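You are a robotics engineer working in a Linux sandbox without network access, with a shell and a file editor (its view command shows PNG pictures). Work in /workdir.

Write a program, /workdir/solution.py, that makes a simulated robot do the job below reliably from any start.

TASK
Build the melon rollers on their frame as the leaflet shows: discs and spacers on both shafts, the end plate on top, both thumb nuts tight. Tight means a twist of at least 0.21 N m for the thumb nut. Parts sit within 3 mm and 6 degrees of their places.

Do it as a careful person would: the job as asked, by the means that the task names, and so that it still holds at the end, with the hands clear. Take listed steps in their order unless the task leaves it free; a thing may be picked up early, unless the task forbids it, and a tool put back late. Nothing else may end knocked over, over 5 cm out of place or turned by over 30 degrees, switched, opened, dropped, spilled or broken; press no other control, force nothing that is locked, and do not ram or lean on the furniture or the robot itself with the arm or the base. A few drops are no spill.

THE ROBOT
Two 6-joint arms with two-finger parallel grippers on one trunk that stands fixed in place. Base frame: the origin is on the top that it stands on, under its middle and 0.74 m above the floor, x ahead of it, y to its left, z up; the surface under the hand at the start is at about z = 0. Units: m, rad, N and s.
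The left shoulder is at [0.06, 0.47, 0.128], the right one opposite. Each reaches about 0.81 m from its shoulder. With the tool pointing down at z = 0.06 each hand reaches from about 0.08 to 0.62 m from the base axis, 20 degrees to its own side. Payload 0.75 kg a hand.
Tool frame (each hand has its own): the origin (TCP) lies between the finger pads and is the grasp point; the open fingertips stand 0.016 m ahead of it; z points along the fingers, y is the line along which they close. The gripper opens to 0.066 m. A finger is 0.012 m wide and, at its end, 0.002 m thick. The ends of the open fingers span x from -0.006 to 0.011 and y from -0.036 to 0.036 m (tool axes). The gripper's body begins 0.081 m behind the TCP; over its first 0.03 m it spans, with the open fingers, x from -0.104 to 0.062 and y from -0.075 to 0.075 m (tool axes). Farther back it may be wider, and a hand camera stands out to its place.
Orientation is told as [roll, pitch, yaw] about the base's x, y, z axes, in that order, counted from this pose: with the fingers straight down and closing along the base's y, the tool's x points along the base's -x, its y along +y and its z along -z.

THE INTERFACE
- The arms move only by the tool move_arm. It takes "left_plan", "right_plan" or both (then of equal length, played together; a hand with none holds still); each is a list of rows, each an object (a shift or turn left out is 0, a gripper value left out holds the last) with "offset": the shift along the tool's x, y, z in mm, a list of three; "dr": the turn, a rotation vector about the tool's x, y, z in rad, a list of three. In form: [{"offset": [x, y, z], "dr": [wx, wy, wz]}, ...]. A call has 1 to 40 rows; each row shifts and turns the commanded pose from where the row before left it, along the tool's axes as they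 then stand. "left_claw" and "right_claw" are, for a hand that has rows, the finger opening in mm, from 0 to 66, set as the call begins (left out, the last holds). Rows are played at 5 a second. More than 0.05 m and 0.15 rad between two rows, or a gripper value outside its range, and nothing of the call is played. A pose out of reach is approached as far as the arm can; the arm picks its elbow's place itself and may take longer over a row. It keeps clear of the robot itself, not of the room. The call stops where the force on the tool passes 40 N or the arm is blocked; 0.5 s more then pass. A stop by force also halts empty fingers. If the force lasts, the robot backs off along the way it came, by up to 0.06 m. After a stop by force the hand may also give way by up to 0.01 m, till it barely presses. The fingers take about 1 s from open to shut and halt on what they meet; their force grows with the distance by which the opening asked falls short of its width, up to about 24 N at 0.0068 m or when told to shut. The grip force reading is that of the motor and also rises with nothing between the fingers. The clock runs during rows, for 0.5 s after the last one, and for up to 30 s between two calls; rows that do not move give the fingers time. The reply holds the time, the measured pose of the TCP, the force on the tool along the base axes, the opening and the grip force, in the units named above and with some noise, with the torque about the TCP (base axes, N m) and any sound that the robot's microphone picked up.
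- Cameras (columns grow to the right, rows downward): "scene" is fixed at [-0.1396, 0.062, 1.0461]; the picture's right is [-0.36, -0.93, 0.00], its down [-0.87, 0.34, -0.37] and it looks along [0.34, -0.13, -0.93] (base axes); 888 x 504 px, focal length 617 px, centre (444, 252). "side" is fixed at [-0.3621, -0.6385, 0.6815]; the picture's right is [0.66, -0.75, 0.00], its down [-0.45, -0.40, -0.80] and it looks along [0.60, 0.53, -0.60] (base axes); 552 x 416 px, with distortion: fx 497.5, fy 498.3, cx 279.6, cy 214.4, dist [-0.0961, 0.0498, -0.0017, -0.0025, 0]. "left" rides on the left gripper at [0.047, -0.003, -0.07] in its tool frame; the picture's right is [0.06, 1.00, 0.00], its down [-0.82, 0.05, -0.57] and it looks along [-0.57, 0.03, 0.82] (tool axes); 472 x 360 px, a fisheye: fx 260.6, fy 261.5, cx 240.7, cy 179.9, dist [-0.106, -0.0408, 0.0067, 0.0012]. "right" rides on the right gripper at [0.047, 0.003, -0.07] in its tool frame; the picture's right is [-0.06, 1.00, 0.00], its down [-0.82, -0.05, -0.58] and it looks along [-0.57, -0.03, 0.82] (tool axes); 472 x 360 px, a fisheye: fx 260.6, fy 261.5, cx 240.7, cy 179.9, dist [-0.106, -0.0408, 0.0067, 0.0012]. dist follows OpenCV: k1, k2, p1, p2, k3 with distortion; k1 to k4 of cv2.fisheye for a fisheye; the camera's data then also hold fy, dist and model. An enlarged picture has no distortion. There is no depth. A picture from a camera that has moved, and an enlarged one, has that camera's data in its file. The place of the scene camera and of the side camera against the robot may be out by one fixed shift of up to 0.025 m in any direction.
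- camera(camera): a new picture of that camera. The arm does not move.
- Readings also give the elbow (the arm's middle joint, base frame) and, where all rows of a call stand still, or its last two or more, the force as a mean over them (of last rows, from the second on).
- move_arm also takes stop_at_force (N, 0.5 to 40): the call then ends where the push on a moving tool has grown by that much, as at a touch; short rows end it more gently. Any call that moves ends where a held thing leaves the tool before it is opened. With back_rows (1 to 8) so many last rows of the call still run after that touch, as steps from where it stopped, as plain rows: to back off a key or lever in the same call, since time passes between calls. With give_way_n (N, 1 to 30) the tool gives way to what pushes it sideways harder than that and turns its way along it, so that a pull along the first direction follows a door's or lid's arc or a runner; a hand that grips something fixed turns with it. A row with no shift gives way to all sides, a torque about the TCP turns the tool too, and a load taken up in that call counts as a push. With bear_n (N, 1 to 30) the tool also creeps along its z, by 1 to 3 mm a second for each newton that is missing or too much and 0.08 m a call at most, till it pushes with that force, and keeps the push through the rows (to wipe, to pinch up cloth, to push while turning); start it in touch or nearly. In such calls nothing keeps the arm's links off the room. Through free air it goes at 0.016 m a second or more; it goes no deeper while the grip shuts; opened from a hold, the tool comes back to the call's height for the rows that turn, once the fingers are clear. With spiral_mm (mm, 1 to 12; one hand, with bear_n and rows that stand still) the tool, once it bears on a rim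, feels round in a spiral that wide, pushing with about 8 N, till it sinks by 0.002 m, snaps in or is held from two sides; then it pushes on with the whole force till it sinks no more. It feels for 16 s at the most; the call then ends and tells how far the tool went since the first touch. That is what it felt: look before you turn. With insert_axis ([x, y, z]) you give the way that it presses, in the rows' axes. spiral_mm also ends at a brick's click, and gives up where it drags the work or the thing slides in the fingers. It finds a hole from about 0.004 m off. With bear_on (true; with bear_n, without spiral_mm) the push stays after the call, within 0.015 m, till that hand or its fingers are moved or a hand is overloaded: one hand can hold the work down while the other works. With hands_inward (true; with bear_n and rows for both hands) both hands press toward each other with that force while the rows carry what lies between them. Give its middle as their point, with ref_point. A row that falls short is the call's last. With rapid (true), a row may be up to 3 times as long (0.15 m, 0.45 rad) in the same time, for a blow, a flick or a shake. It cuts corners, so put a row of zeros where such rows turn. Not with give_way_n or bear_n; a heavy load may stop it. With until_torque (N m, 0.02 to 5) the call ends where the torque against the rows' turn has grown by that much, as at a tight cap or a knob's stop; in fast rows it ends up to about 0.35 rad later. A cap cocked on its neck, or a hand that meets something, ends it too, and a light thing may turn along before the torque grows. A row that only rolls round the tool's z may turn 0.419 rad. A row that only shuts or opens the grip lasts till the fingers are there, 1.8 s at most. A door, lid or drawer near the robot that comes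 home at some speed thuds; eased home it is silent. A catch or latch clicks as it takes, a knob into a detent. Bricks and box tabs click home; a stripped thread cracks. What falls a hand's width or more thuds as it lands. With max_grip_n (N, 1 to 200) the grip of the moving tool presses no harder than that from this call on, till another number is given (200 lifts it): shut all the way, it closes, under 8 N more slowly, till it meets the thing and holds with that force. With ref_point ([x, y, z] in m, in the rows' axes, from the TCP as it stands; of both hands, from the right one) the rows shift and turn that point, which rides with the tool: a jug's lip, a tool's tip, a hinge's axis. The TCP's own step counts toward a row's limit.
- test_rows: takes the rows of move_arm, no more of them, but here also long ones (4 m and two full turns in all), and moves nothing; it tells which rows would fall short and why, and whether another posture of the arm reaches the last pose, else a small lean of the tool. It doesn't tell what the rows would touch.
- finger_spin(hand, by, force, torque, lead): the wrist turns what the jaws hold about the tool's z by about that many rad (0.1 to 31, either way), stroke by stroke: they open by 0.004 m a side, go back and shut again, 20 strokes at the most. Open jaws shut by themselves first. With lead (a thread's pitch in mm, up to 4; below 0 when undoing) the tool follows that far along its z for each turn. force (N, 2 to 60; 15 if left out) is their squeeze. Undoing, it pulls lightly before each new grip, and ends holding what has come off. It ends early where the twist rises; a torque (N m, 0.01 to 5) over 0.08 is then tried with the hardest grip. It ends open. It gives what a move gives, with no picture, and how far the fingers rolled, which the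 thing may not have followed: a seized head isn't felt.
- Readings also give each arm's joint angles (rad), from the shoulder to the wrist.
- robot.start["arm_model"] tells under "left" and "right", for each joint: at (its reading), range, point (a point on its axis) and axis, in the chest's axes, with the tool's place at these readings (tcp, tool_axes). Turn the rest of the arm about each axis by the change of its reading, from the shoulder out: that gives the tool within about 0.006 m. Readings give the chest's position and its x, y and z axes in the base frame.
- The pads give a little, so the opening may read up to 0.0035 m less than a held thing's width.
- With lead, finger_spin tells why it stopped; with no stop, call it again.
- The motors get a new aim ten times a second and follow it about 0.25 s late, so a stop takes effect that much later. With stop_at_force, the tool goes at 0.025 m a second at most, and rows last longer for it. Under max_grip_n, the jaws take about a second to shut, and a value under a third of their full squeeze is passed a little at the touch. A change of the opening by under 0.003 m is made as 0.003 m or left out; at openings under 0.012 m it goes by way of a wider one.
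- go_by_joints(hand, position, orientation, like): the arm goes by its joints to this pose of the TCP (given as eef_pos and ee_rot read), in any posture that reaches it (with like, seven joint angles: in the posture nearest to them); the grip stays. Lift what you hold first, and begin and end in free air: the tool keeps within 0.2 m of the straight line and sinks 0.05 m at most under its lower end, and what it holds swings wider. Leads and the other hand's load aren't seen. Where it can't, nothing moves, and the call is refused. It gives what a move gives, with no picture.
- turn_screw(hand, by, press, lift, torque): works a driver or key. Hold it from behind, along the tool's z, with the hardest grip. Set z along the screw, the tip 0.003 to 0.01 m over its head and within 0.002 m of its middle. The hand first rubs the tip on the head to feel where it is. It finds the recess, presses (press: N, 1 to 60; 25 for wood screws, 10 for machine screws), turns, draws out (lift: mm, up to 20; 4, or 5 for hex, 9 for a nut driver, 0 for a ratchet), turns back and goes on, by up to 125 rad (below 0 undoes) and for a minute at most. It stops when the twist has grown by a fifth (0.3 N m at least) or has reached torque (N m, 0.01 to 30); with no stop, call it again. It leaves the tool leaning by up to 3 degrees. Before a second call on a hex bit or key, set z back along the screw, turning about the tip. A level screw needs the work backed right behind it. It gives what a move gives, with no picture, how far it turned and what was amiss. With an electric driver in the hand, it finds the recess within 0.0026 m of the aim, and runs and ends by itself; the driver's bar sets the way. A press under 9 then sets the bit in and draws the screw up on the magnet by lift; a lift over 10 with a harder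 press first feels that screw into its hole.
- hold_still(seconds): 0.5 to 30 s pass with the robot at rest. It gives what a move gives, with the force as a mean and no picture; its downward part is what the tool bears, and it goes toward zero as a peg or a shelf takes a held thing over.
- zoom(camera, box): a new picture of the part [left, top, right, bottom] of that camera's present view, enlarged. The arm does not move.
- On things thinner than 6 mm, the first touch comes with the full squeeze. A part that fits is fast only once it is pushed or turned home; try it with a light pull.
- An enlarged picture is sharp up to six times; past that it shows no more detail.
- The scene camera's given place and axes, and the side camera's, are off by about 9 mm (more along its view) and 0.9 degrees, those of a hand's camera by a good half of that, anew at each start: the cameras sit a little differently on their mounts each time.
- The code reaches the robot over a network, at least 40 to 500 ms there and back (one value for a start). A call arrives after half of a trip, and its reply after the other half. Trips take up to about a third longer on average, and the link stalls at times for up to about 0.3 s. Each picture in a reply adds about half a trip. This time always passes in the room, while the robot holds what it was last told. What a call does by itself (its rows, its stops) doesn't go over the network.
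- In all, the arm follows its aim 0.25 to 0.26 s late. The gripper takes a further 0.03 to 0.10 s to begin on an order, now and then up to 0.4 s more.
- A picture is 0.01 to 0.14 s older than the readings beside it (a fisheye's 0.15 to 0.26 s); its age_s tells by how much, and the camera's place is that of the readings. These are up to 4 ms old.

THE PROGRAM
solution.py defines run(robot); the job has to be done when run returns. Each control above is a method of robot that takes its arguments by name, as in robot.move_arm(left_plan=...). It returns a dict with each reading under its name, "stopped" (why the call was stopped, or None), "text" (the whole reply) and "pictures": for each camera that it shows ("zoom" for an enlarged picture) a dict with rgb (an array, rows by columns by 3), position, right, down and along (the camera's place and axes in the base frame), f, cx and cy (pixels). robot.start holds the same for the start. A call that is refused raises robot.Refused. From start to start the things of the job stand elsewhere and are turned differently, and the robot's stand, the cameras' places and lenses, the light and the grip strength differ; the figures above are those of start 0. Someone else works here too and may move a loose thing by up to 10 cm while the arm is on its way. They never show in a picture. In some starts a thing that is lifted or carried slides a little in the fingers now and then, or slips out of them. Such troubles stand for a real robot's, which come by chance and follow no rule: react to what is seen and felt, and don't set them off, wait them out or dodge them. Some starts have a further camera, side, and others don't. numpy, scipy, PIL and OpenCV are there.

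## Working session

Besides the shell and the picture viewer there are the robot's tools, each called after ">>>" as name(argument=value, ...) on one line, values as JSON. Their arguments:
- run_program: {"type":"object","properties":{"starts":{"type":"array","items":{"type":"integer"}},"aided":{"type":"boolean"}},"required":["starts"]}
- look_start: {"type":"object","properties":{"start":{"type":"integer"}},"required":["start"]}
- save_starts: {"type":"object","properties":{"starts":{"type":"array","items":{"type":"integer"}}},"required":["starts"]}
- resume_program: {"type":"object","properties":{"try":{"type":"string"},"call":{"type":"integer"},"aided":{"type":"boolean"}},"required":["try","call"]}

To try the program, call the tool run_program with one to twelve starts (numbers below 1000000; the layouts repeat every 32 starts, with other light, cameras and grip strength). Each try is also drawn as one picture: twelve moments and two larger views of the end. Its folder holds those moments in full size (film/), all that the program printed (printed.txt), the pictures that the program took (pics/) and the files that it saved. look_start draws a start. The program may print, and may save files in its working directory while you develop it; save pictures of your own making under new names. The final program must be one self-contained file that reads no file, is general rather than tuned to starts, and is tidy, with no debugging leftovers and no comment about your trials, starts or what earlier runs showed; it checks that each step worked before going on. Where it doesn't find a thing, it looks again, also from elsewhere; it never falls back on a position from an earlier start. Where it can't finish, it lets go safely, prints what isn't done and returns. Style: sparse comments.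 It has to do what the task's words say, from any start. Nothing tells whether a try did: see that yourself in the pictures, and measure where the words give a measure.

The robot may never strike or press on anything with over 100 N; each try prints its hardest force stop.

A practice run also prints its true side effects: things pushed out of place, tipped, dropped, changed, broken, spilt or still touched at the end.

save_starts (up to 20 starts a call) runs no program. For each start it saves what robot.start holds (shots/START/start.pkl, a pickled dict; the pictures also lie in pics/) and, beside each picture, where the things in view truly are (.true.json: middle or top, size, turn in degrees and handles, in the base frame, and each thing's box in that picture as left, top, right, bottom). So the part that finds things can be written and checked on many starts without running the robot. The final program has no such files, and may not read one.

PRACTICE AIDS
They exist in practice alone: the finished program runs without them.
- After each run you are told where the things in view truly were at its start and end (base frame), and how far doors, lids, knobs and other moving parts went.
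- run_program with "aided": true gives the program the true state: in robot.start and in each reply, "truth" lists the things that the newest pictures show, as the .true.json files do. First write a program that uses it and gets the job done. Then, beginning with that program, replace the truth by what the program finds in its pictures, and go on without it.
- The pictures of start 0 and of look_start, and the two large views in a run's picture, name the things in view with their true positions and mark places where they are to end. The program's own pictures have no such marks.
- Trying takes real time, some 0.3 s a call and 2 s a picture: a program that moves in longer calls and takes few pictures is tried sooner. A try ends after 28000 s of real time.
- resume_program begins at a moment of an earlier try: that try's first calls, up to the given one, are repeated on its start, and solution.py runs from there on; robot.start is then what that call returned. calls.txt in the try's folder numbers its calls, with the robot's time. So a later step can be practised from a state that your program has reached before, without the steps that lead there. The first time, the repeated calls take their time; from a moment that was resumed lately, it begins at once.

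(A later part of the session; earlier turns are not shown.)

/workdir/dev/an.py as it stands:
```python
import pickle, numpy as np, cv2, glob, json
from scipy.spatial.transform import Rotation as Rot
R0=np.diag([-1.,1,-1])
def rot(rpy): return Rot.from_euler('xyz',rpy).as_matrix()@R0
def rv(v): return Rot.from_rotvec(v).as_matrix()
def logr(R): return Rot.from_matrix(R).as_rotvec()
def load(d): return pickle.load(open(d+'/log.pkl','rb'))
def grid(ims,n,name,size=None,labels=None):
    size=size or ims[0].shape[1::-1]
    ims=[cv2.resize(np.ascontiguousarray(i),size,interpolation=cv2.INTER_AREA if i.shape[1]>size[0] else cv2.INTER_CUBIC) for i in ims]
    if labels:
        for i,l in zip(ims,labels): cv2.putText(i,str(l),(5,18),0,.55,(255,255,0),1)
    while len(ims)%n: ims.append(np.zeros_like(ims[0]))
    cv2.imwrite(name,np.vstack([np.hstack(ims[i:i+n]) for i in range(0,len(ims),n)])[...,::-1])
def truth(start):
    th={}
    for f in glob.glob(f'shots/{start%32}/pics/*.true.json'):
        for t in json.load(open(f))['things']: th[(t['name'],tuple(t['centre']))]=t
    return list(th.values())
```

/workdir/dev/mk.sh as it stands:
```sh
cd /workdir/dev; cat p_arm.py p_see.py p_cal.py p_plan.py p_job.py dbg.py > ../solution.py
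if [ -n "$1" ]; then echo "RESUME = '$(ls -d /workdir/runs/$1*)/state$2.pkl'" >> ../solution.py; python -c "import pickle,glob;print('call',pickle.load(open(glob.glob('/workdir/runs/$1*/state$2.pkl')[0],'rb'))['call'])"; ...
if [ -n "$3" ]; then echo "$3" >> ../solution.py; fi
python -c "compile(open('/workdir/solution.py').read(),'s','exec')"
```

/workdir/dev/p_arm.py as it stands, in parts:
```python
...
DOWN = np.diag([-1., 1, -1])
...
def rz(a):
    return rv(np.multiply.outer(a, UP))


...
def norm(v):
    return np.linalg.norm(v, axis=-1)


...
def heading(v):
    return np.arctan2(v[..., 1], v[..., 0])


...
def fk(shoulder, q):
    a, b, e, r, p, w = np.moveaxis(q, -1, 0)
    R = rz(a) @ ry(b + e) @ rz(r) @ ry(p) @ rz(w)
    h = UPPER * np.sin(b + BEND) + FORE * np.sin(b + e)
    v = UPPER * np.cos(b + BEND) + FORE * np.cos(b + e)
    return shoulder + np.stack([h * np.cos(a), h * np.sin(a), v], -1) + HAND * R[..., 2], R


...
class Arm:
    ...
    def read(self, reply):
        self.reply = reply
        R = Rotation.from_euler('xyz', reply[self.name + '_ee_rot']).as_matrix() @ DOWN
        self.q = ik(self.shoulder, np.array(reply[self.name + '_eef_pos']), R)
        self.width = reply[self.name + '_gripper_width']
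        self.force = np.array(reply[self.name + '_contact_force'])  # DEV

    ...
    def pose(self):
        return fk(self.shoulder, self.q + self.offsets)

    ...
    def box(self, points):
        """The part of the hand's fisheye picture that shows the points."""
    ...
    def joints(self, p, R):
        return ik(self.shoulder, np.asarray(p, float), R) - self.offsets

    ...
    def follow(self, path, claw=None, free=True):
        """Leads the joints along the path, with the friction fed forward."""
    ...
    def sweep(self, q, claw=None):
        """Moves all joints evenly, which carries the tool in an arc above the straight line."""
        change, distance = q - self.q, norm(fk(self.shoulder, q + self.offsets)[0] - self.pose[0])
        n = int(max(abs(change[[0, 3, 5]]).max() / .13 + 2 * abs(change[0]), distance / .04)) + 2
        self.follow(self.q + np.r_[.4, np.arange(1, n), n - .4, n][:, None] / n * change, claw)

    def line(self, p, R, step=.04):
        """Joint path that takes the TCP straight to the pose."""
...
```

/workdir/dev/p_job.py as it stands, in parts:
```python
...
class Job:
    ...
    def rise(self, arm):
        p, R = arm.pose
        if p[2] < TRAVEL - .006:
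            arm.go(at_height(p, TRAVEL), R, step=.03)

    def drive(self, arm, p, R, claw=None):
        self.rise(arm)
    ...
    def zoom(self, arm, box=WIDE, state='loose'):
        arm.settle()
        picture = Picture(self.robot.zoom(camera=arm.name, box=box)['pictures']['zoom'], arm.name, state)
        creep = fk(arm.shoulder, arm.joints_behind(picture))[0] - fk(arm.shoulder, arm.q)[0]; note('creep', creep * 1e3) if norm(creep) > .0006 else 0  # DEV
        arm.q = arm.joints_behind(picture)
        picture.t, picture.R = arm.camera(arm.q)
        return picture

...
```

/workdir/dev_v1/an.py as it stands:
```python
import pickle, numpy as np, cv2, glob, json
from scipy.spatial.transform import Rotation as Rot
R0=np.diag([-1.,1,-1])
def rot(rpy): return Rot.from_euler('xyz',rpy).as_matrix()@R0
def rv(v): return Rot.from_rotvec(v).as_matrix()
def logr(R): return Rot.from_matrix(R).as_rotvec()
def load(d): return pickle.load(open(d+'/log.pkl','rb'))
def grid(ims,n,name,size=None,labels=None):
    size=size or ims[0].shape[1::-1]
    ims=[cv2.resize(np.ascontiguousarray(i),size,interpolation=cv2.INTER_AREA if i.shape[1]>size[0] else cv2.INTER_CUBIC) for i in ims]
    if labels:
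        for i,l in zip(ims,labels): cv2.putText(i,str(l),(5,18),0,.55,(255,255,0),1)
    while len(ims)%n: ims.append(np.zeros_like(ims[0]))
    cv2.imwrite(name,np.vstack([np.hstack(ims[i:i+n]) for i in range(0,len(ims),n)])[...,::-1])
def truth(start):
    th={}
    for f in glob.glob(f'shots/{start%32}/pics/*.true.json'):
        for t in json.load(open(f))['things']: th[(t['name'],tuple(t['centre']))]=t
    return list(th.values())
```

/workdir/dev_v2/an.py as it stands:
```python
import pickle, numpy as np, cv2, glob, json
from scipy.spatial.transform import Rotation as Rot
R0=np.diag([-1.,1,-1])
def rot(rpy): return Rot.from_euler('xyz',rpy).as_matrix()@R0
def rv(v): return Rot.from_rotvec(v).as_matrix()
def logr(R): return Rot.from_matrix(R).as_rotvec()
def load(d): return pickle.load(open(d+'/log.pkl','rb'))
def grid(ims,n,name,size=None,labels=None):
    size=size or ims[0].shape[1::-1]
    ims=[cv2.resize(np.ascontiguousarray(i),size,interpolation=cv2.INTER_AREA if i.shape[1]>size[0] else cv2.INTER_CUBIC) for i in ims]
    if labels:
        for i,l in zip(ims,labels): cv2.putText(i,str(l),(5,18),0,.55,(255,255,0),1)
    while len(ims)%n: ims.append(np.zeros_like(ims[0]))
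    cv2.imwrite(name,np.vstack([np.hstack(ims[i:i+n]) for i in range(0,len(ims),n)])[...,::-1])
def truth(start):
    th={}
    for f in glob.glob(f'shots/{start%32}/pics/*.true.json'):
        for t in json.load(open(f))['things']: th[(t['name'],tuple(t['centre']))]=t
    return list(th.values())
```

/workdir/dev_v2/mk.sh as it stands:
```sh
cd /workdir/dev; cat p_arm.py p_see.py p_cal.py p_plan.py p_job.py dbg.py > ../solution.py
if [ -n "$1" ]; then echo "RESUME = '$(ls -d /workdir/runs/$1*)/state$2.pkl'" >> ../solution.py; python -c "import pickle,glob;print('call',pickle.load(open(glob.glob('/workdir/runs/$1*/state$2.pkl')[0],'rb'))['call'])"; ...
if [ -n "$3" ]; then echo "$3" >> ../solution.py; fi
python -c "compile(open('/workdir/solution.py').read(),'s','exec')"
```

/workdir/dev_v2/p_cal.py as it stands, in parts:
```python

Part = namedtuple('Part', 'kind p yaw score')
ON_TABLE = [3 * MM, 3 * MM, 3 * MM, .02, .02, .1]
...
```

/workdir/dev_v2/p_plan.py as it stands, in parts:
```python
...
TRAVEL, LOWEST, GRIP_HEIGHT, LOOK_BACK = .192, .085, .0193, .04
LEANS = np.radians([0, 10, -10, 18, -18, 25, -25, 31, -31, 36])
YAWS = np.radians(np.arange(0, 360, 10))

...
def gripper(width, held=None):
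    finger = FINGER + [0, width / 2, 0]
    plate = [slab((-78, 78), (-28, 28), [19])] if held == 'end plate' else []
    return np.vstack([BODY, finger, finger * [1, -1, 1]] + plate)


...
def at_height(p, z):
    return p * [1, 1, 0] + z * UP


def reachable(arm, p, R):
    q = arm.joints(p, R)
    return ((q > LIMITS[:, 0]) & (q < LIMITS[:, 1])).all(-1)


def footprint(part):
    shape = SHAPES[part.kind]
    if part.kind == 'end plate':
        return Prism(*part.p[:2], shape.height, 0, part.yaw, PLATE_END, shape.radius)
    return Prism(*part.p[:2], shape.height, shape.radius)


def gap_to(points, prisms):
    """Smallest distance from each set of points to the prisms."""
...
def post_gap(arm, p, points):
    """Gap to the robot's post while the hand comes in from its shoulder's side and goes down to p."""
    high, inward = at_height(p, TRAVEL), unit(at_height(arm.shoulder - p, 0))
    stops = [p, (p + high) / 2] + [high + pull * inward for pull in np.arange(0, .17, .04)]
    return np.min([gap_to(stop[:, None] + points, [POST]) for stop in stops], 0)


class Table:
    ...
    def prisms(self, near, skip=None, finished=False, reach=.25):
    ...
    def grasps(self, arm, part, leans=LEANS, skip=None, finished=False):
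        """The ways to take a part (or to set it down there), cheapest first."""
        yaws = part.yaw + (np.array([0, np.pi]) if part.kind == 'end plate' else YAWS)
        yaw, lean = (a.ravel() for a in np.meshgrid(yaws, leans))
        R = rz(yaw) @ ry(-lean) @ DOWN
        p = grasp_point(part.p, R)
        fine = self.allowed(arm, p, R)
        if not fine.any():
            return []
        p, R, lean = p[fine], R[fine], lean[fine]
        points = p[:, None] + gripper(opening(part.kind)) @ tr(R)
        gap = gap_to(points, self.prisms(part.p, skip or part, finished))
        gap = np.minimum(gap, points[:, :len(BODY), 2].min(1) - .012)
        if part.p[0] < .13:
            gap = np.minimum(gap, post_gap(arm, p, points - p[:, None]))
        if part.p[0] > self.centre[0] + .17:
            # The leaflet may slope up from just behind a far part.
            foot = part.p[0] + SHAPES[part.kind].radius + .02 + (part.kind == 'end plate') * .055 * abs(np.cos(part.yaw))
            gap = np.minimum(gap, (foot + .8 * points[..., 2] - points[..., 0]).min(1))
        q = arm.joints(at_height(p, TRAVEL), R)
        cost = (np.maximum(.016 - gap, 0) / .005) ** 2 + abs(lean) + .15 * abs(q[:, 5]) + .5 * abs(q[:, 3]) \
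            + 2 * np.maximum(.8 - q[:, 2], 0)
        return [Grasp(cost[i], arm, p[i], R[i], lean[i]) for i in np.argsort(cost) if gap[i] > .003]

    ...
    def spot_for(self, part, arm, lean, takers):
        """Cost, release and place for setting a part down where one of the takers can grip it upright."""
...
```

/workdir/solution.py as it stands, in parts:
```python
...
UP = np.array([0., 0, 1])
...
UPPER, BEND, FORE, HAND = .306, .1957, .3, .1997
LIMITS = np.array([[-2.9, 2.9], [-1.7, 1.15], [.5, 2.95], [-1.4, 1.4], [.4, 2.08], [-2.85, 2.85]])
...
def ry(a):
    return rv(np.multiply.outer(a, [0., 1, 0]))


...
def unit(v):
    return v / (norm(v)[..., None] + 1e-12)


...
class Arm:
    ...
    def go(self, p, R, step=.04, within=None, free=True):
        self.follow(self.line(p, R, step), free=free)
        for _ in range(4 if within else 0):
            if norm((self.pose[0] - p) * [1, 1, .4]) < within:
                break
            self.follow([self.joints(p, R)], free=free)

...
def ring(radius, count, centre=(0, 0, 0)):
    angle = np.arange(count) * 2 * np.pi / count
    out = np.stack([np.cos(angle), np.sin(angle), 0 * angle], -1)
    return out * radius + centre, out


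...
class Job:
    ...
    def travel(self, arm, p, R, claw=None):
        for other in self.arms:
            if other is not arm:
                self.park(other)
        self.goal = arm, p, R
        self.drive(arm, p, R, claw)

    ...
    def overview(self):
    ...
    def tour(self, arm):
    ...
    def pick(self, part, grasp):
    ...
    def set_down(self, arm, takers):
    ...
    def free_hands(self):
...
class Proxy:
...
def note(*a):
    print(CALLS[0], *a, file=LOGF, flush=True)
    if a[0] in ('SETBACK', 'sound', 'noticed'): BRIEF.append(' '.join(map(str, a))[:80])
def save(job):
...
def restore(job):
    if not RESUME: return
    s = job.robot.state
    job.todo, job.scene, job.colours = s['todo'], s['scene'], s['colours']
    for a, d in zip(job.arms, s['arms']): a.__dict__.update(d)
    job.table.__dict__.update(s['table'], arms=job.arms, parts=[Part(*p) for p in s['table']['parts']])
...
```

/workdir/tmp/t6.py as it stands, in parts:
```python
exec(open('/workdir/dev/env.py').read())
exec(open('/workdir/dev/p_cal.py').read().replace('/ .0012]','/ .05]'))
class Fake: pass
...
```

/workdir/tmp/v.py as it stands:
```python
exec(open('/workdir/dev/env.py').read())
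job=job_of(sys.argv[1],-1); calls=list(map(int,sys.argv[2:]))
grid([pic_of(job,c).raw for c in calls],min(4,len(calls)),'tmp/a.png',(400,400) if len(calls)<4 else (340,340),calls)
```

View /workdir/tmp/a.png

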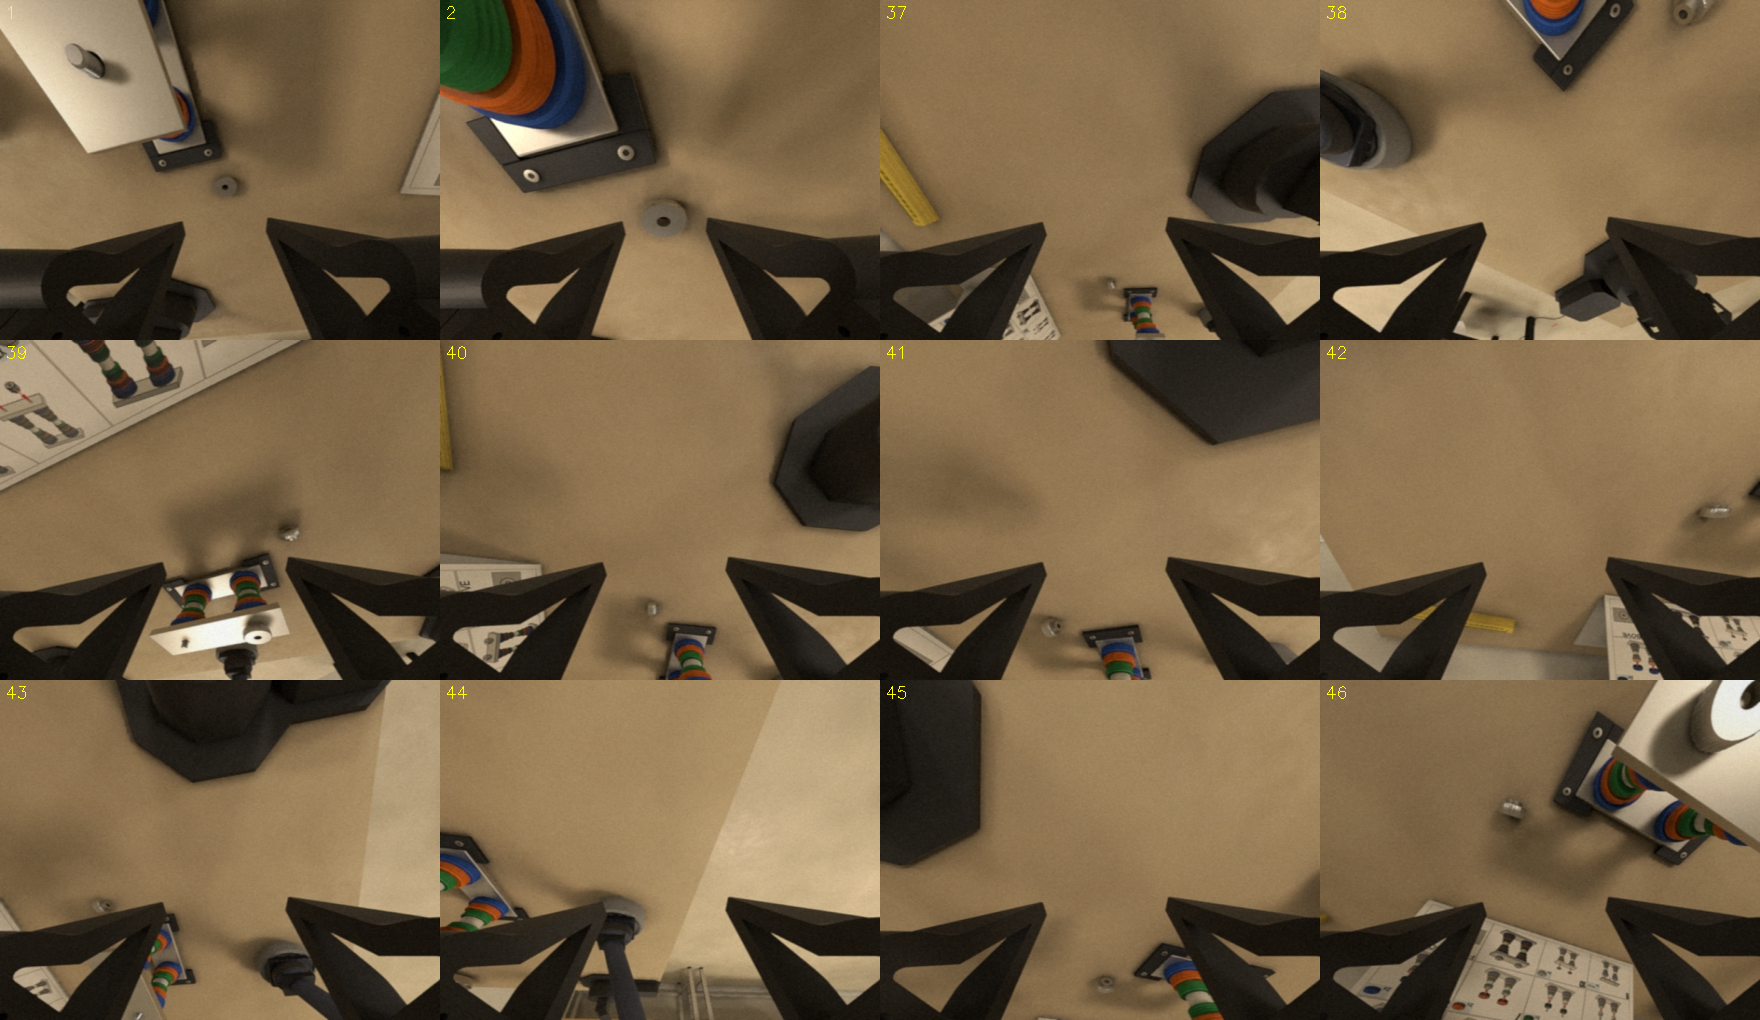

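```bash
cd /workdir; cat > tmp/t21.py <<'E'
exec(open('/workdir/dev/env.py').read())
fs=sorted(glob.glob('/workdir/runs/028_start33/pics/*zoom.png'),key=lambda f:int(f.split('/')[-1].split('_')[0]))
ims=[cv2.imread(f)[...,::-1] for f in fs]
print(ims[3].shape, ims[4].shape)
out=[]
for i,(x,y) in ((38,(1690-1320,12)),(39,(290,533-340)),(42,(1715-1320,512-340)),(46,(1512-1320,808-680)),(41,(1052-880,628-340))):
    im=ims[i]; x=int(x*im.shape[1]/440); y=int(y*im.shape[0]/340); y=max(y,40)
    out.append(np.ascontiguousarray(im[y-40:y+40,max(x-40,0):x+40]))
out+=[np.ascontiguousarray(ims[i]) for i in (3,6,7)]
grid(out,4,'tmp/a.png',(440,440),range(8))
E
python tmp/t21.py; grep -h -B3 -A3 "held thing" runs/0*/log.txt | grep -E "held thing|noticed" | cut -c1-120; sed -n 674,682p runs/028_start33/calls.txt; head -3 runs/028_start33/calls.txt
```

```text
(472, 472, 3) (504, 888, 3)
723 SETBACK [1209.9, 1153.6] stopped in row 7 (left hand): the held thing left the tool; the commanded pose is now the m
731 noticed thumb nut [112.1  -1.3  17. ] 1.3872836908077293
604 SETBACK 1026.8 stopped in row 5 (left hand): the held thing left the tool; the commanded pose is now the measured on
613 noticed end plate [289.6 159.5  12. ] 2.464737521651309
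411 SETBACK 665.3 stopped in row 5 (right hand): the held thing left the tool; the commanded pose is now the measured on
419 noticed small disc [366.3 -96.8  17. ] 1.6142206372187662
712 SETBACK 1095.1 stopped in row 5 (right hand): the held thing left the tool; the commanded pose is now the measured o
721 noticed end plate [298.6 -23.1  12. ] 2.3539124921923276
676 SETBACK 1145.5 stopped in row 7 (right hand): the held thing left the tool; the commanded pose is now the measured o
674 1141.4 s move_arm
675 1143.0 s move_arm
676 1145.5 s move_arm
677 1147.0 s move_arm
678 1148.6 s move_arm
679 1149.8 s hold_still
680 1150.0 s zoom
681 1156.4 s move_arm
682 1156.6 s zoom
1 2.9 s move_arm
2 6.8 s move_arm
3 7.0 s zoom
```

View /workdir/tmp/a.png

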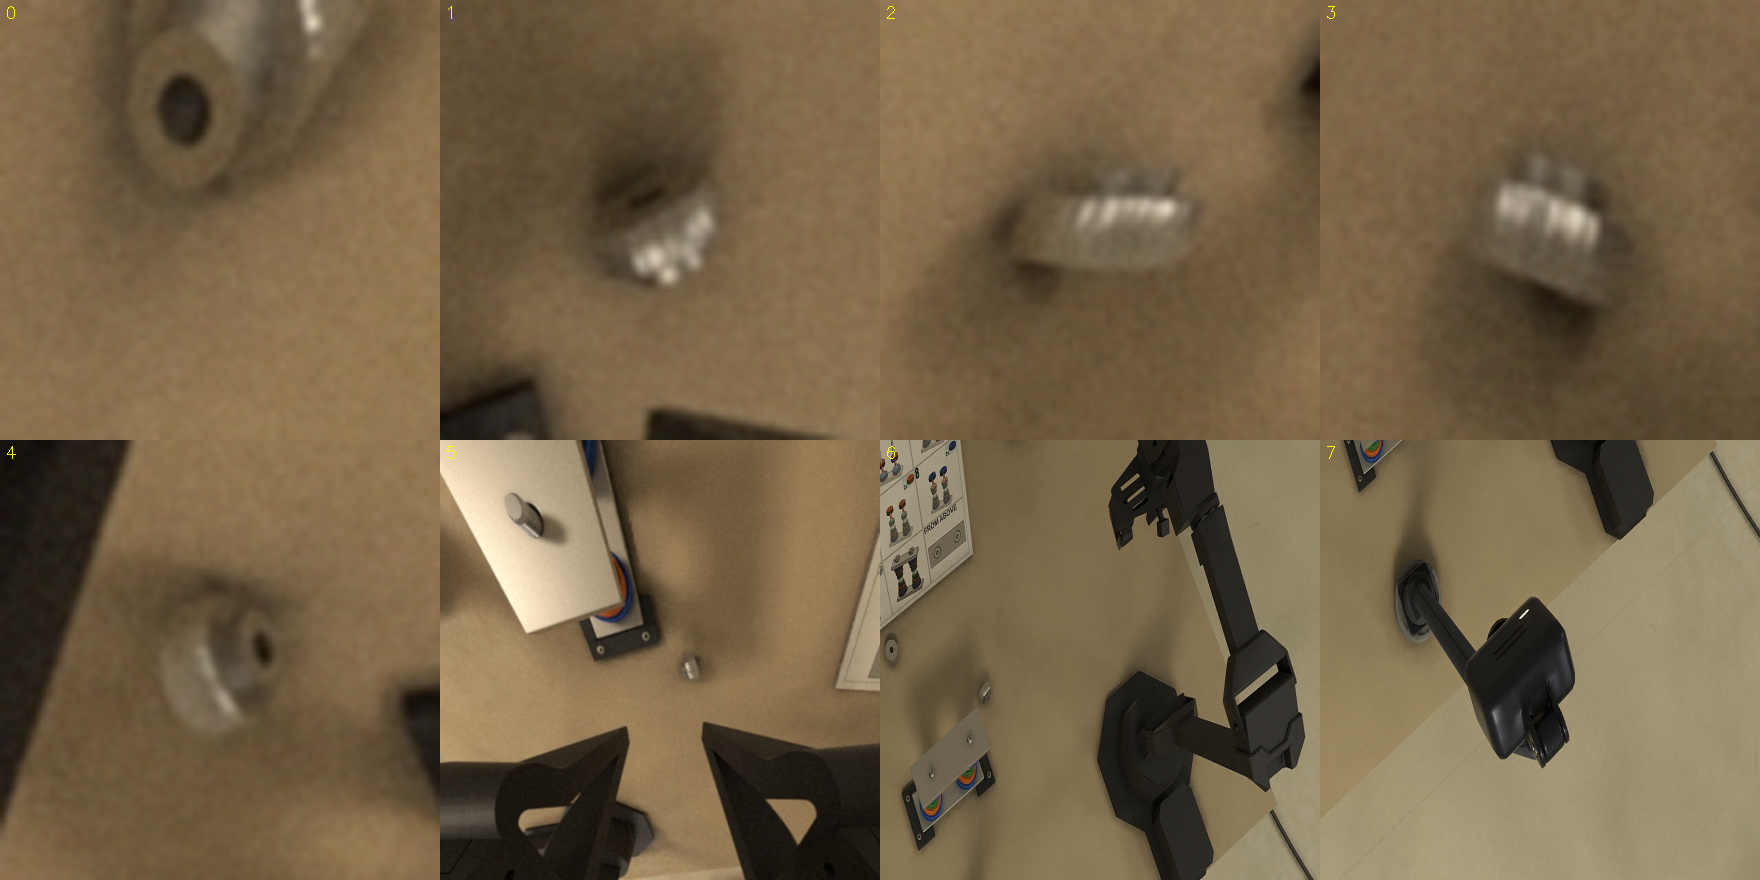

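```bash
cd /workdir; python - <<'E'
def edit(f,*pairs):
    s=open(f).read()
    for a,b in pairs:
        assert s.count(a)==1,(s.count(a),a)
        s=s.replace(a,b)
    open(f,'w').write(s)
edit('dev/p_cal.py',("Part = namedtuple('Part', 'kind p yaw score')","Part = namedtuple('Part', 'kind p yaw score tilt', defaults=[0])"))
edit('dev/p_plan.py',("""        yaws = part.yaw + (np.array([0, np.pi]) if part.kind == 'end plate' else YAWS)
        yaw, lean""","""        yaws = part.yaw + (np.array([0, np.pi]) if part.kind == 'end plate' or 0 < part.tilt < np.pi else YAWS)
        yaw, lean"""),
("YAWS = np","STEEP = np.radians([-37, 46])\nYAWS = np"))
edit('dev/p_arm.py',('''        """Moves all joints evenly, which carries the tool in an arc above the straight line."""
        change, distance = q - self.q, norm(fk(self.shoulder, q + self.offsets)[0] - self.pose[0])
        n = int(max(abs(change[[0, 3, 5]]).max() / .13 + 2 * abs(change[0]), distance / .04)) + 2
        self.follow(self.q + np.r_[.4, np.arange(1, n), n - .4, n][:, None] / n * change, claw)
''','''        """Moves all joints evenly, but keeps the tool from sinking below the lower end of its way."""
        change, start, end = q - self.q, self.pose[0], fk(self.shoulder, q + self.offsets)[0]
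        n = int(max(abs(change[[0, 3, 4, 5]]).max() / .13 + 2 * abs(change[0]), norm(end - start) / .04)) + 2
        p, R = fk(self.shoulder, self.q + self.offsets + np.r_[.4, np.arange(1, n), n - .4, n][:, None] / n * change)
        note('dip', round((min(start[2], end[2]) - p[:, 2].min()) * 1e3)) if p[:, 2].min() < min(start[2], end[2]) - .005 else 0  # DEV
        p[:, 2] = np.maximum(p[:, 2], min(start[2], end[2]))
        self.follow(self.joints(p, R), claw)
'''))
E
cat > dev/e12.py <<'E'

def tip(job, kind, skip=()):
    t = job.table
    opts = [(g.cost + t.spot_for(p, a, other, t.arms)[0], p, g, other) for p in t.parts if p.kind == kind and not any(p is s for s in skip) for a in job.arms for lean, other in (STEEP, STEEP[::-1]) for g in t.grasps(a, p, [lean])[:1]]
    if not opts: print('no way to tip', kind); return
    c, part, g, other = min(opts, key=first)
    job.pick(part, g); arm = g.arm
    arm.lean = other
    job.set_down(arm, t.arms)
    spot = t.parts[-1]
    print('tipped', kind, np.degrees(g.lean), spot.p * 1e3, round(c, 1))
    return arm, spot

def shoot(job, arm, spot):
    for yaw in (0, 2, -2):
        a = heading(spot.p - arm.shoulder)
        R = rz(a + yaw) @ DOWN
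        job.travel(arm, at_height(spot.p - .02 * R[:, 0], TRAVEL), R, .066)
        job.zoom(arm); note('shot', arm.name, spot.kind, 'wide')
        job.zoom(arm, arm.box(ring(.045, 8, spot.p)[0])); note('shot', arm.name, spot.kind, 'close')
    r = job.robot.zoom(camera='scene', box=[200, 50, 800, 450])
    note('truth', json.dumps([t for t in r['truth'] if t['tilt']]))

import json
def run(robot):
    robot = Proxy(robot); job = Job(robot); restore(job)
    done = []
    for kind in ('thumb nut', 'thumb nut', 'spacer', 'small disc', 'large disc'):
        try:
            r = tip(job, kind, done)
            if r: done.append(r[1]); shoot(job, *r)
        except Setback as e:
            print('setback', e); job.free_hands()
    job.overview()
    for arm in job.arms: job.tour(arm)
    save(job)
E
bash dev/mk.sh 026_start33 01; cat dev/e12.py >> solution.py
```

```text
call 109
```

>>> resume_program(try="026_start33", call=109, aided=true)

```text
start 33: the program crashed; ended at 339 s after 65 calls; force stops 0; side effects: none; picture: runs/029_start33/film.png
truly, at the start (base frame, m): large disc middle [0.351, -0.216, 0.009], turned -160.0 degrees; large disc middle [0.098, 0.08, 0.009], turned 72.0 degrees; medium disc middle [0.147, -0.284, 0.009], turned -140.0 degrees; medium disc middle [0.428, 0.269, 0.009], turned 22.0 degrees; small disc middle [0.399, 0.06, 0.009], turned -180.0 degrees; small disc middle [0.254, -0.292, 0.009], turned 139.0 degrees; spacer sleeve middle [0.305, 0.281, 0.01], turned -53.0 degrees; spacer sleeve middle [0.209, 0.273, 0.01], turned -176.0 degrees; small disc middle [0.301, -0.09, 0.009], turned 78.0 degrees; small disc middle [0.171, -0.185, 0.009], turned -21.0 degrees; medium disc middle [0.11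, 0.283, 0.009], turned -61.0 degrees; medium disc middle [0.211, -0.425, 0.009], turned -149.0 degrees; large disc middle [0.191, 0.37, 0.009], turned 23.0 degrees; large disc middle [0.355, -0.423, 0.009], turned 70.0 degrees; end plate middle [0.287, 0.156, 0.006], turned -94.0 degrees; thumb nut middle [0.447, -0.019, 0.009], turned 27.0 degrees
truly, at the end (base frame, m): large disc middle [0.225, -0.094, 0.021], turned -135.0 degrees; large disc middle [0.098, 0.08, 0.009], turned 72.0 degrees; medium disc middle [0.147, -0.284, 0.009], turned -140.0 degrees; medium disc middle [0.428, 0.269, 0.009], turned 22.0 degrees; small disc middle [0.399, 0.06, 0.009], turned -180.0 degrees; small disc middle [0.254, -0.292, 0.009], turned 139.0 degrees; spacer sleeve middle [0.305, 0.281, 0.01], turned -53.0 degrees; spacer sleeve middle [0.209, 0.273, 0.01], turned -176.0 degrees; small disc middle [0.301, -0.09, 0.009], turned 78.0 degrees; small disc middle [0.171, -0.185, 0.009], turned -21.0 degrees; medium disc middle [0.117, 0.376, 0.009], turned -71.0 degrees; medium disc middle [0.211, -0.425, 0.009], turned -149.0 degrees; large disc middle [0.191, 0.37, 0.009], turned 23.0 degrees; large disc middle [0.355, -0.423, 0.009], turned 70.0 degrees; end plate middle [0.287, 0.156, 0.006], turned -94.0 degrees; thumb nut middle [0.042, 0.305, 0.015], turned -10.0 degrees
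tipped thumb nut 46.0 [ 40. 300.  17.] 5.1
tipped thumb nut -37.0 [100. 220.  17.] 5.2
setback the hand fell short
Traceback (most recent call last):
  File "solution.py", line 1336, in run
    if r: done.append(r[1]); shoot(job, *r)
                             ~~~~~^^^^^^^^^
  File "solution.py", line 1323, in shoot
    job.travel(arm, at_height(spot.p - .02 * R[:, 0], TRAVEL), R, .066)
    ~~~~~~~~~~^^^^^^^^^^^^^^^^^^^^^^^^^^^^^^^^^^^^^^^^^^^^^^^^^^^^^^^^^
  File "solution.py", line 851, in travel
    self.drive(arm, p, R, claw)
    ~~~~~~~~~~^^^^^^^^^^^^^^^^^
  File "solution.py", line 837, in drive
    self.rise(arm)
    ~~~~~~~~~^^^^^
  File "solution.py", line 834, in rise
    arm.go(at_height(p, TRAVEL), R, step=.03)
    ~~~~~~^^^^^^^^^^^^^^^^^^^^^^^^^^^^^^^^^^^
  File "solution.py", line 237, in go
    self.follow(self.line(p, R, step), free=free)
    ~~~~~~~~~~~^^^^^^^^^^^^^^^^^^^^^^^^^^^^^^^^^^
  File "solution.py", line 210, in follow
    self.send([row for row, _ in rows[i:i + 40]], rows[i:i + 40][-1][1], claw)
    ~~~~~~~~~^^^^^^^^^^^^^^^^^^^^^^^^^^^^^^^^^^^^^^^^^^^^^^^^^^^^^^^^^^^^^^^^^
  File "solution.py", line 171, in send
    raise Barred('the hand fell short')
<run_path>.Barred: the hand fell short

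During handling of the above exception, another exception occurred:

Traceback (most recent call last):
  File "solution.py", line 1338, in run
    print('setback', e); job.free_hands()
                         ~~~~~~~~~~~~~~^^
  File "solution.py", line 1053, in free_hands
    self.release(arm, min(max(arm.width + .012, .04), .066))
    ~~~~~~~~~~~~^^^^^^^^^^^^^^^^^^^^^^^^^^^^^^^^^^^^^^^^^^^^
  File "solution.py", line 1028, in release
    self.rise(arm)
    ~~~~~~~~~^^^^^
  File "solution.py", line 834, in rise
    arm.go(at_height(p, TRAVEL), R, step=.03)
    ~~~~~~^^^^^^^^^^^^^^^^^^^^^^^^^^^^^^^^^^^
  File "solution.py", line 237, in go
    self.follow(self.line(p, R, step), free=free)
    ~~~~~~~~~~~^^^^^^^^^^^^^^^^^^^^^^^^^^^^^^^^^^
  File "solution.py", line 213, in follow
    raise Setback('the hand did not arrive')
<run_path>.Setback: the hand did not arrive
```

```bash
cd /workdir; cut -c1-250 runs/029_start33/log.txt | grep -v creep; tail -12 runs/029_start33/calls.txt; ls runs/029_start33/film
```

```text
109 pick 0.0 thumb nut left [451.6 -13.5  17. ] lean 46 cost 2.9
117 close [ 0.2 -0.2 -0.6] 0.83
122 at [-0.5 -0.4 -0.6] [ 4.5 -9.  -1.4]
123 grip 0.0291 22.4
124 put [ 40. 300.  17.]
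124 dip 29
135 shot left thumb nut wide
136 shot left thumb nut close
139 shot left thumb nut wide
140 shot left thumb nut close
143 shot left thumb nut wide
144 shot left thumb nut close
145 truth [{"name": "thumb nut", "centre": [0.042, 0.305, 0.015], "size": [0.03, 0.03, 0.017], "yaw": -10.0, "tilt": 90, "foot_top_z": [-0.006, 0.036]}]
145 pick 222.4 thumb nut right [ 266.9 -183.8   17. ] lean -37 cost 2.7
154 close [-0.4  0.9 -2.7] 0.82
156 at [-0.4  0.8 -1. ] [-3.  -1.7 -1.6]
157 grip 0.0291 22.2
158 put [100. 220.  17.]
158 dip 10
169 shot right thumb nut wide
170 shot right thumb nut close
163 321.7 s move_arm
164 324.0 s move_arm
165 325.4 s move_arm
166 328.1 s move_arm
167 331.6 s move_arm
168 333.0 s hold_still
169 333.2 s zoom
170 333.6 s zoom
171 334.8 s move_arm
172 335.8 s go_by_joints
173 336.9 s move_arm
174 338.5 s move_arm
00_0s.png
01_19s.png
02_38s.png
03_61s.png
04_83s.png
05_99s.png
06_123s.png
07_168s.png
08_197s.png
09_249s.png
10_296s.png
11_339s.png
```

View /workdir/runs/029_start33/film.png

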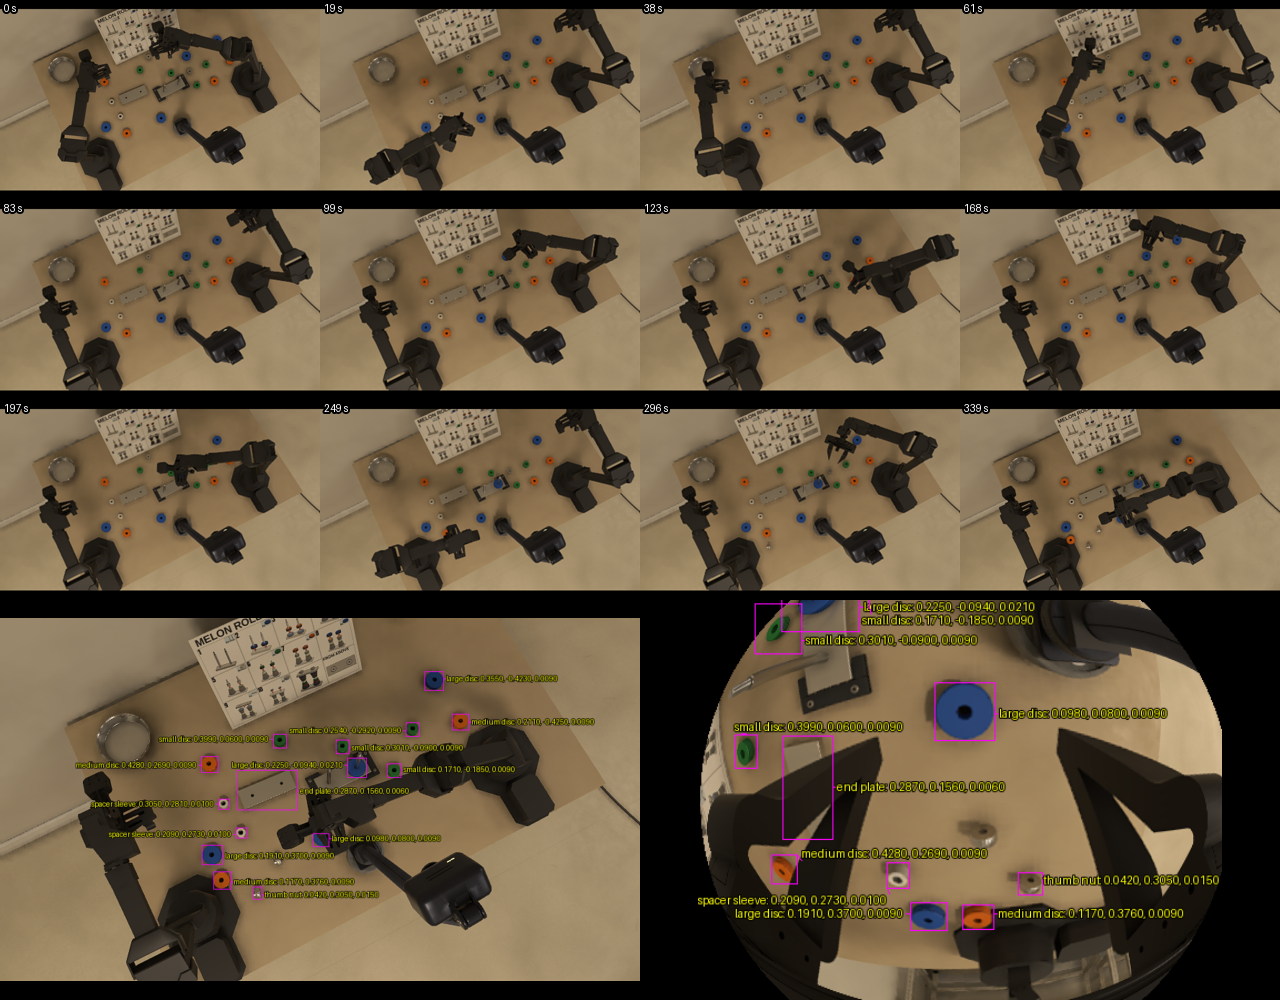

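```bash
cd /workdir; cat > tmp/ed.py <<'E'
def edit(f,*pairs):
    s=open('/workdir/dev/'+f).read()
    for a,b in pairs:
        assert s.count(a)==1,(s.count(a),a)
        s=s.replace(a,b)
    open('/workdir/dev/'+f,'w').write(s)
def between(f,a,b,new):
    s=open('/workdir/dev/'+f).read(); i=s.index(a); j=s.index(b,i)
    open('/workdir/dev/'+f,'w').write(s[:i]+new+s[j:])
E
python - <<'E'
exec(open('tmp/ed.py').read())
edit('p_job.py',('''        if p[2] < TRAVEL - .006:
            arm.go(at_height(p, TRAVEL), R, step=.03)
''','''        if p[2] < TRAVEL - .006:
            tops = at_height(p + np.arange(0, .1, .01)[:, None] * unit(arm.shoulder - p), TRAVEL)
            arm.go(tops[np.argmax(arm.joints(tops, R)[:, 2] > LIMITS[2, 0] - .1)], R, step=.03)
'''))
edit('p_plan.py',('''        gap = gap_to(points, self.prisms(part.p, skip or part, finished))
''','''        gap = gap_to(np.hstack([points, forearm(arm, p, R)]), self.prisms(part.p, skip or part, finished))
'''),('''def footprint(part):''','''def forearm(arm, p, R):
    """Points along the underside of the forearm."""
    q = arm.joints(p, R)
    along = (rz(q[:, 0]) @ ry(q[:, 1] + q[:, 2]))[:, None, :, 2]
    return (p - HAND * R[..., 2] - .035 * UP)[:, None] - np.arange(0, .2, .03)[:, None] * along


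def footprint(part):'''))
edit('e12.py',('''    for yaw in (0, 2, -2):
        a = heading(spot.p - arm.shoulder)
        R = rz(a + yaw) @ DOWN
''','''    arm = min(job.arms, key=lambda a: norm(a.shoulder - spot.p))
    for yaw in (0, 2, -2):
        a = heading(spot.p - arm.shoulder)
        R = rz(a + yaw) @ DOWN
        if not reachable(arm, at_height(spot.p - .02 * R[:, 0], TRAVEL), R) or post_gap(arm, at_height(spot.p - .02 * R[:, 0], TRAVEL)[None], gripper(.066)[None] @ R.T)[0] < .005: continue
'''))
E
bash dev/mk.sh 026_start33 01; cat dev/e12.py >> solution.py
```

```text
call 109
```

>>> resume_program(try="026_start33", call=109, aided=true)

```text
start 33: the program ran to its end; ended at 671 s after 228 calls; force stops 0; side effects: none; picture: runs/030_start33/film.png
truly, at the start (base frame, m): large disc middle [0.351, -0.216, 0.009], turned -160.0 degrees; large disc middle [0.098, 0.08, 0.009], turned 72.0 degrees; medium disc middle [0.147, -0.284, 0.009], turned -140.0 degrees; medium disc middle [0.428, 0.269, 0.009], turned 22.0 degrees; small disc middle [0.399, 0.06, 0.009], turned -180.0 degrees; small disc middle [0.254, -0.292, 0.009], turned 139.0 degrees; spacer sleeve middle [0.305, 0.281, 0.01], turned -53.0 degrees; spacer sleeve middle [0.209, 0.273, 0.01], turned -176.0 degrees; small disc middle [0.301, -0.09, 0.009], turned 78.0 degrees; small disc middle [0.171, -0.185, 0.009], turned -21.0 degrees; medium disc middle [0.11, 0.283, 0.009], turned -61.0 degrees; medium disc middle [0.211, -0.425, 0.009], turned -149.0 degrees; large disc middle [0.191, 0.37, 0.009], turned 23.0 degrees; large disc middle [0.355, -0.423, 0.009], turned 70.0 degrees; end plate middle [0.287, 0.156, 0.006], turned -94.0 degrees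; thumb nut middle [0.447, -0.019, 0.009], turned 27.0 degrees
truly, at the end (base frame, m): large disc middle [0.225, -0.095, 0.021], turned -135.0 degrees; large disc middle [0.098, 0.08, 0.009], turned 72.0 degrees; medium disc middle [0.147, -0.284, 0.009], turned -140.0 degrees; medium disc middle [0.428, 0.269, 0.009], turned 22.0 degrees; small disc middle [0.399, 0.06, 0.009], turned -180.0 degrees; small disc middle [0.377, 0.136, 0.017], turned 160.0 degrees; spacer sleeve middle [0.245, 0.351, 0.01], turned -53.0 degrees; spacer sleeve middle [0.209, 0.273, 0.01], turned -176.0 degrees; small disc middle [0.301, -0.09, 0.009], turned 78.0 degrees; small disc middle [0.171, -0.185, 0.009], turned -21.0 degrees; medium disc middle [0.11, 0.283, 0.009], turned -61.0 degrees; medium disc middle [0.211, -0.425, 0.009], turned -149.0 degrees; large disc middle [0.078, -0.224, 0.025], turned 11.0 degrees; large disc middle [0.355, -0.423, 0.009], turned 70.0 degrees; end plate middle [0.287, 0.156, 0.006], turned -94.0 degrees; thumb nut middle [0.041, 0.304, 0.015], turned -11.0 degrees
tipped thumb nut 46.0 [ 40. 300.  17.] 5.1
tipped thumb nut -37.0 [100. 220.  17.] 5.2
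setback the part is no longer there
tipped small disc -37.0 [380. 140.  17.] 4.8
tipped large disc -37.0 [  80. -220.   17.] 4.9
```

```bash
cd /workdir; grep -E "shot|truth|dip|noticed" runs/030_start33/log.txt | cut -c1-420; python tmp/v.py 030_start33 $(grep "shot.*close" runs/030_start33/log.txt | awk '{print $1}')
```

```text
123 dip 28
134 shot left thumb nut wide
135 shot left thumb nut close
138 shot left thumb nut wide
139 shot left thumb nut close
142 shot left thumb nut wide
143 shot left thumb nut close
144 truth [{"name": "thumb nut", "centre": [0.041, 0.304, 0.015], "size": [0.03, 0.03, 0.017], "yaw": -11.0, "tilt": 90, "foot_top_z": [-0.006, 0.036]}]
157 dip 10
169 shot left thumb nut wide
170 shot left thumb nut close
173 shot left thumb nut wide
174 shot left thumb nut close
177 shot left thumb nut wide
178 shot left thumb nut close
179 truth [{"name": "thumb nut", "centre": [0.041, 0.304, 0.015], "size": [0.03, 0.03, 0.017], "yaw": -11.0, "tilt": 90, "foot_top_z": [-0.006, 0.036]}]
189 noticed spacer [247.1 353.2  20. ] 1.695849682194559
202 dip 40
214 shot left small disc wide
215 shot left small disc close
218 shot left small disc wide
219 shot left small disc close
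222 shot left small disc wide
223 shot left small disc close
224 truth [{"name": "small disc", "centre": [0.377, 0.136, 0.017], "size": [0.036, 0.036, 0.017], "yaw": 160.0, "tilt": 90, "foot_top_z": [-0.005, 0.039]}, {"name": "thumb nut", "centre": [0.041, 0.304, 0.015], "size": [0.03, 0.03, 0.017], "yaw": -11.0, "tilt": 90, "foot_top_z": [-0.006, 0.036]}]
236 dip 21
248 shot right large disc wide
249 shot right large disc close
252 shot right large disc wide
253 shot right large disc close
256 shot right large disc wide
257 shot right large disc close
258 truth [{"name": "small disc", "centre": [0.377, 0.136, 0.017], "size": [0.036, 0.036, 0.017], "yaw": 160.0, "tilt": 90, "foot_top_z": [-0.005, 0.039]}, {"name": "large disc", "centre": [0.078, -0.224, 0.025], "size": [0.052, 0.052, 0.017], "yaw": 11.0, "tilt": 90, "foot_top_z": [-0.007, 0.057]}, {"name": "thumb nut", "centre": [0.041, 0.304, 0.015], "size": [0.03, 0.03, 0.017], "yaw": -11.0, "tilt": 90, "foot_top
```

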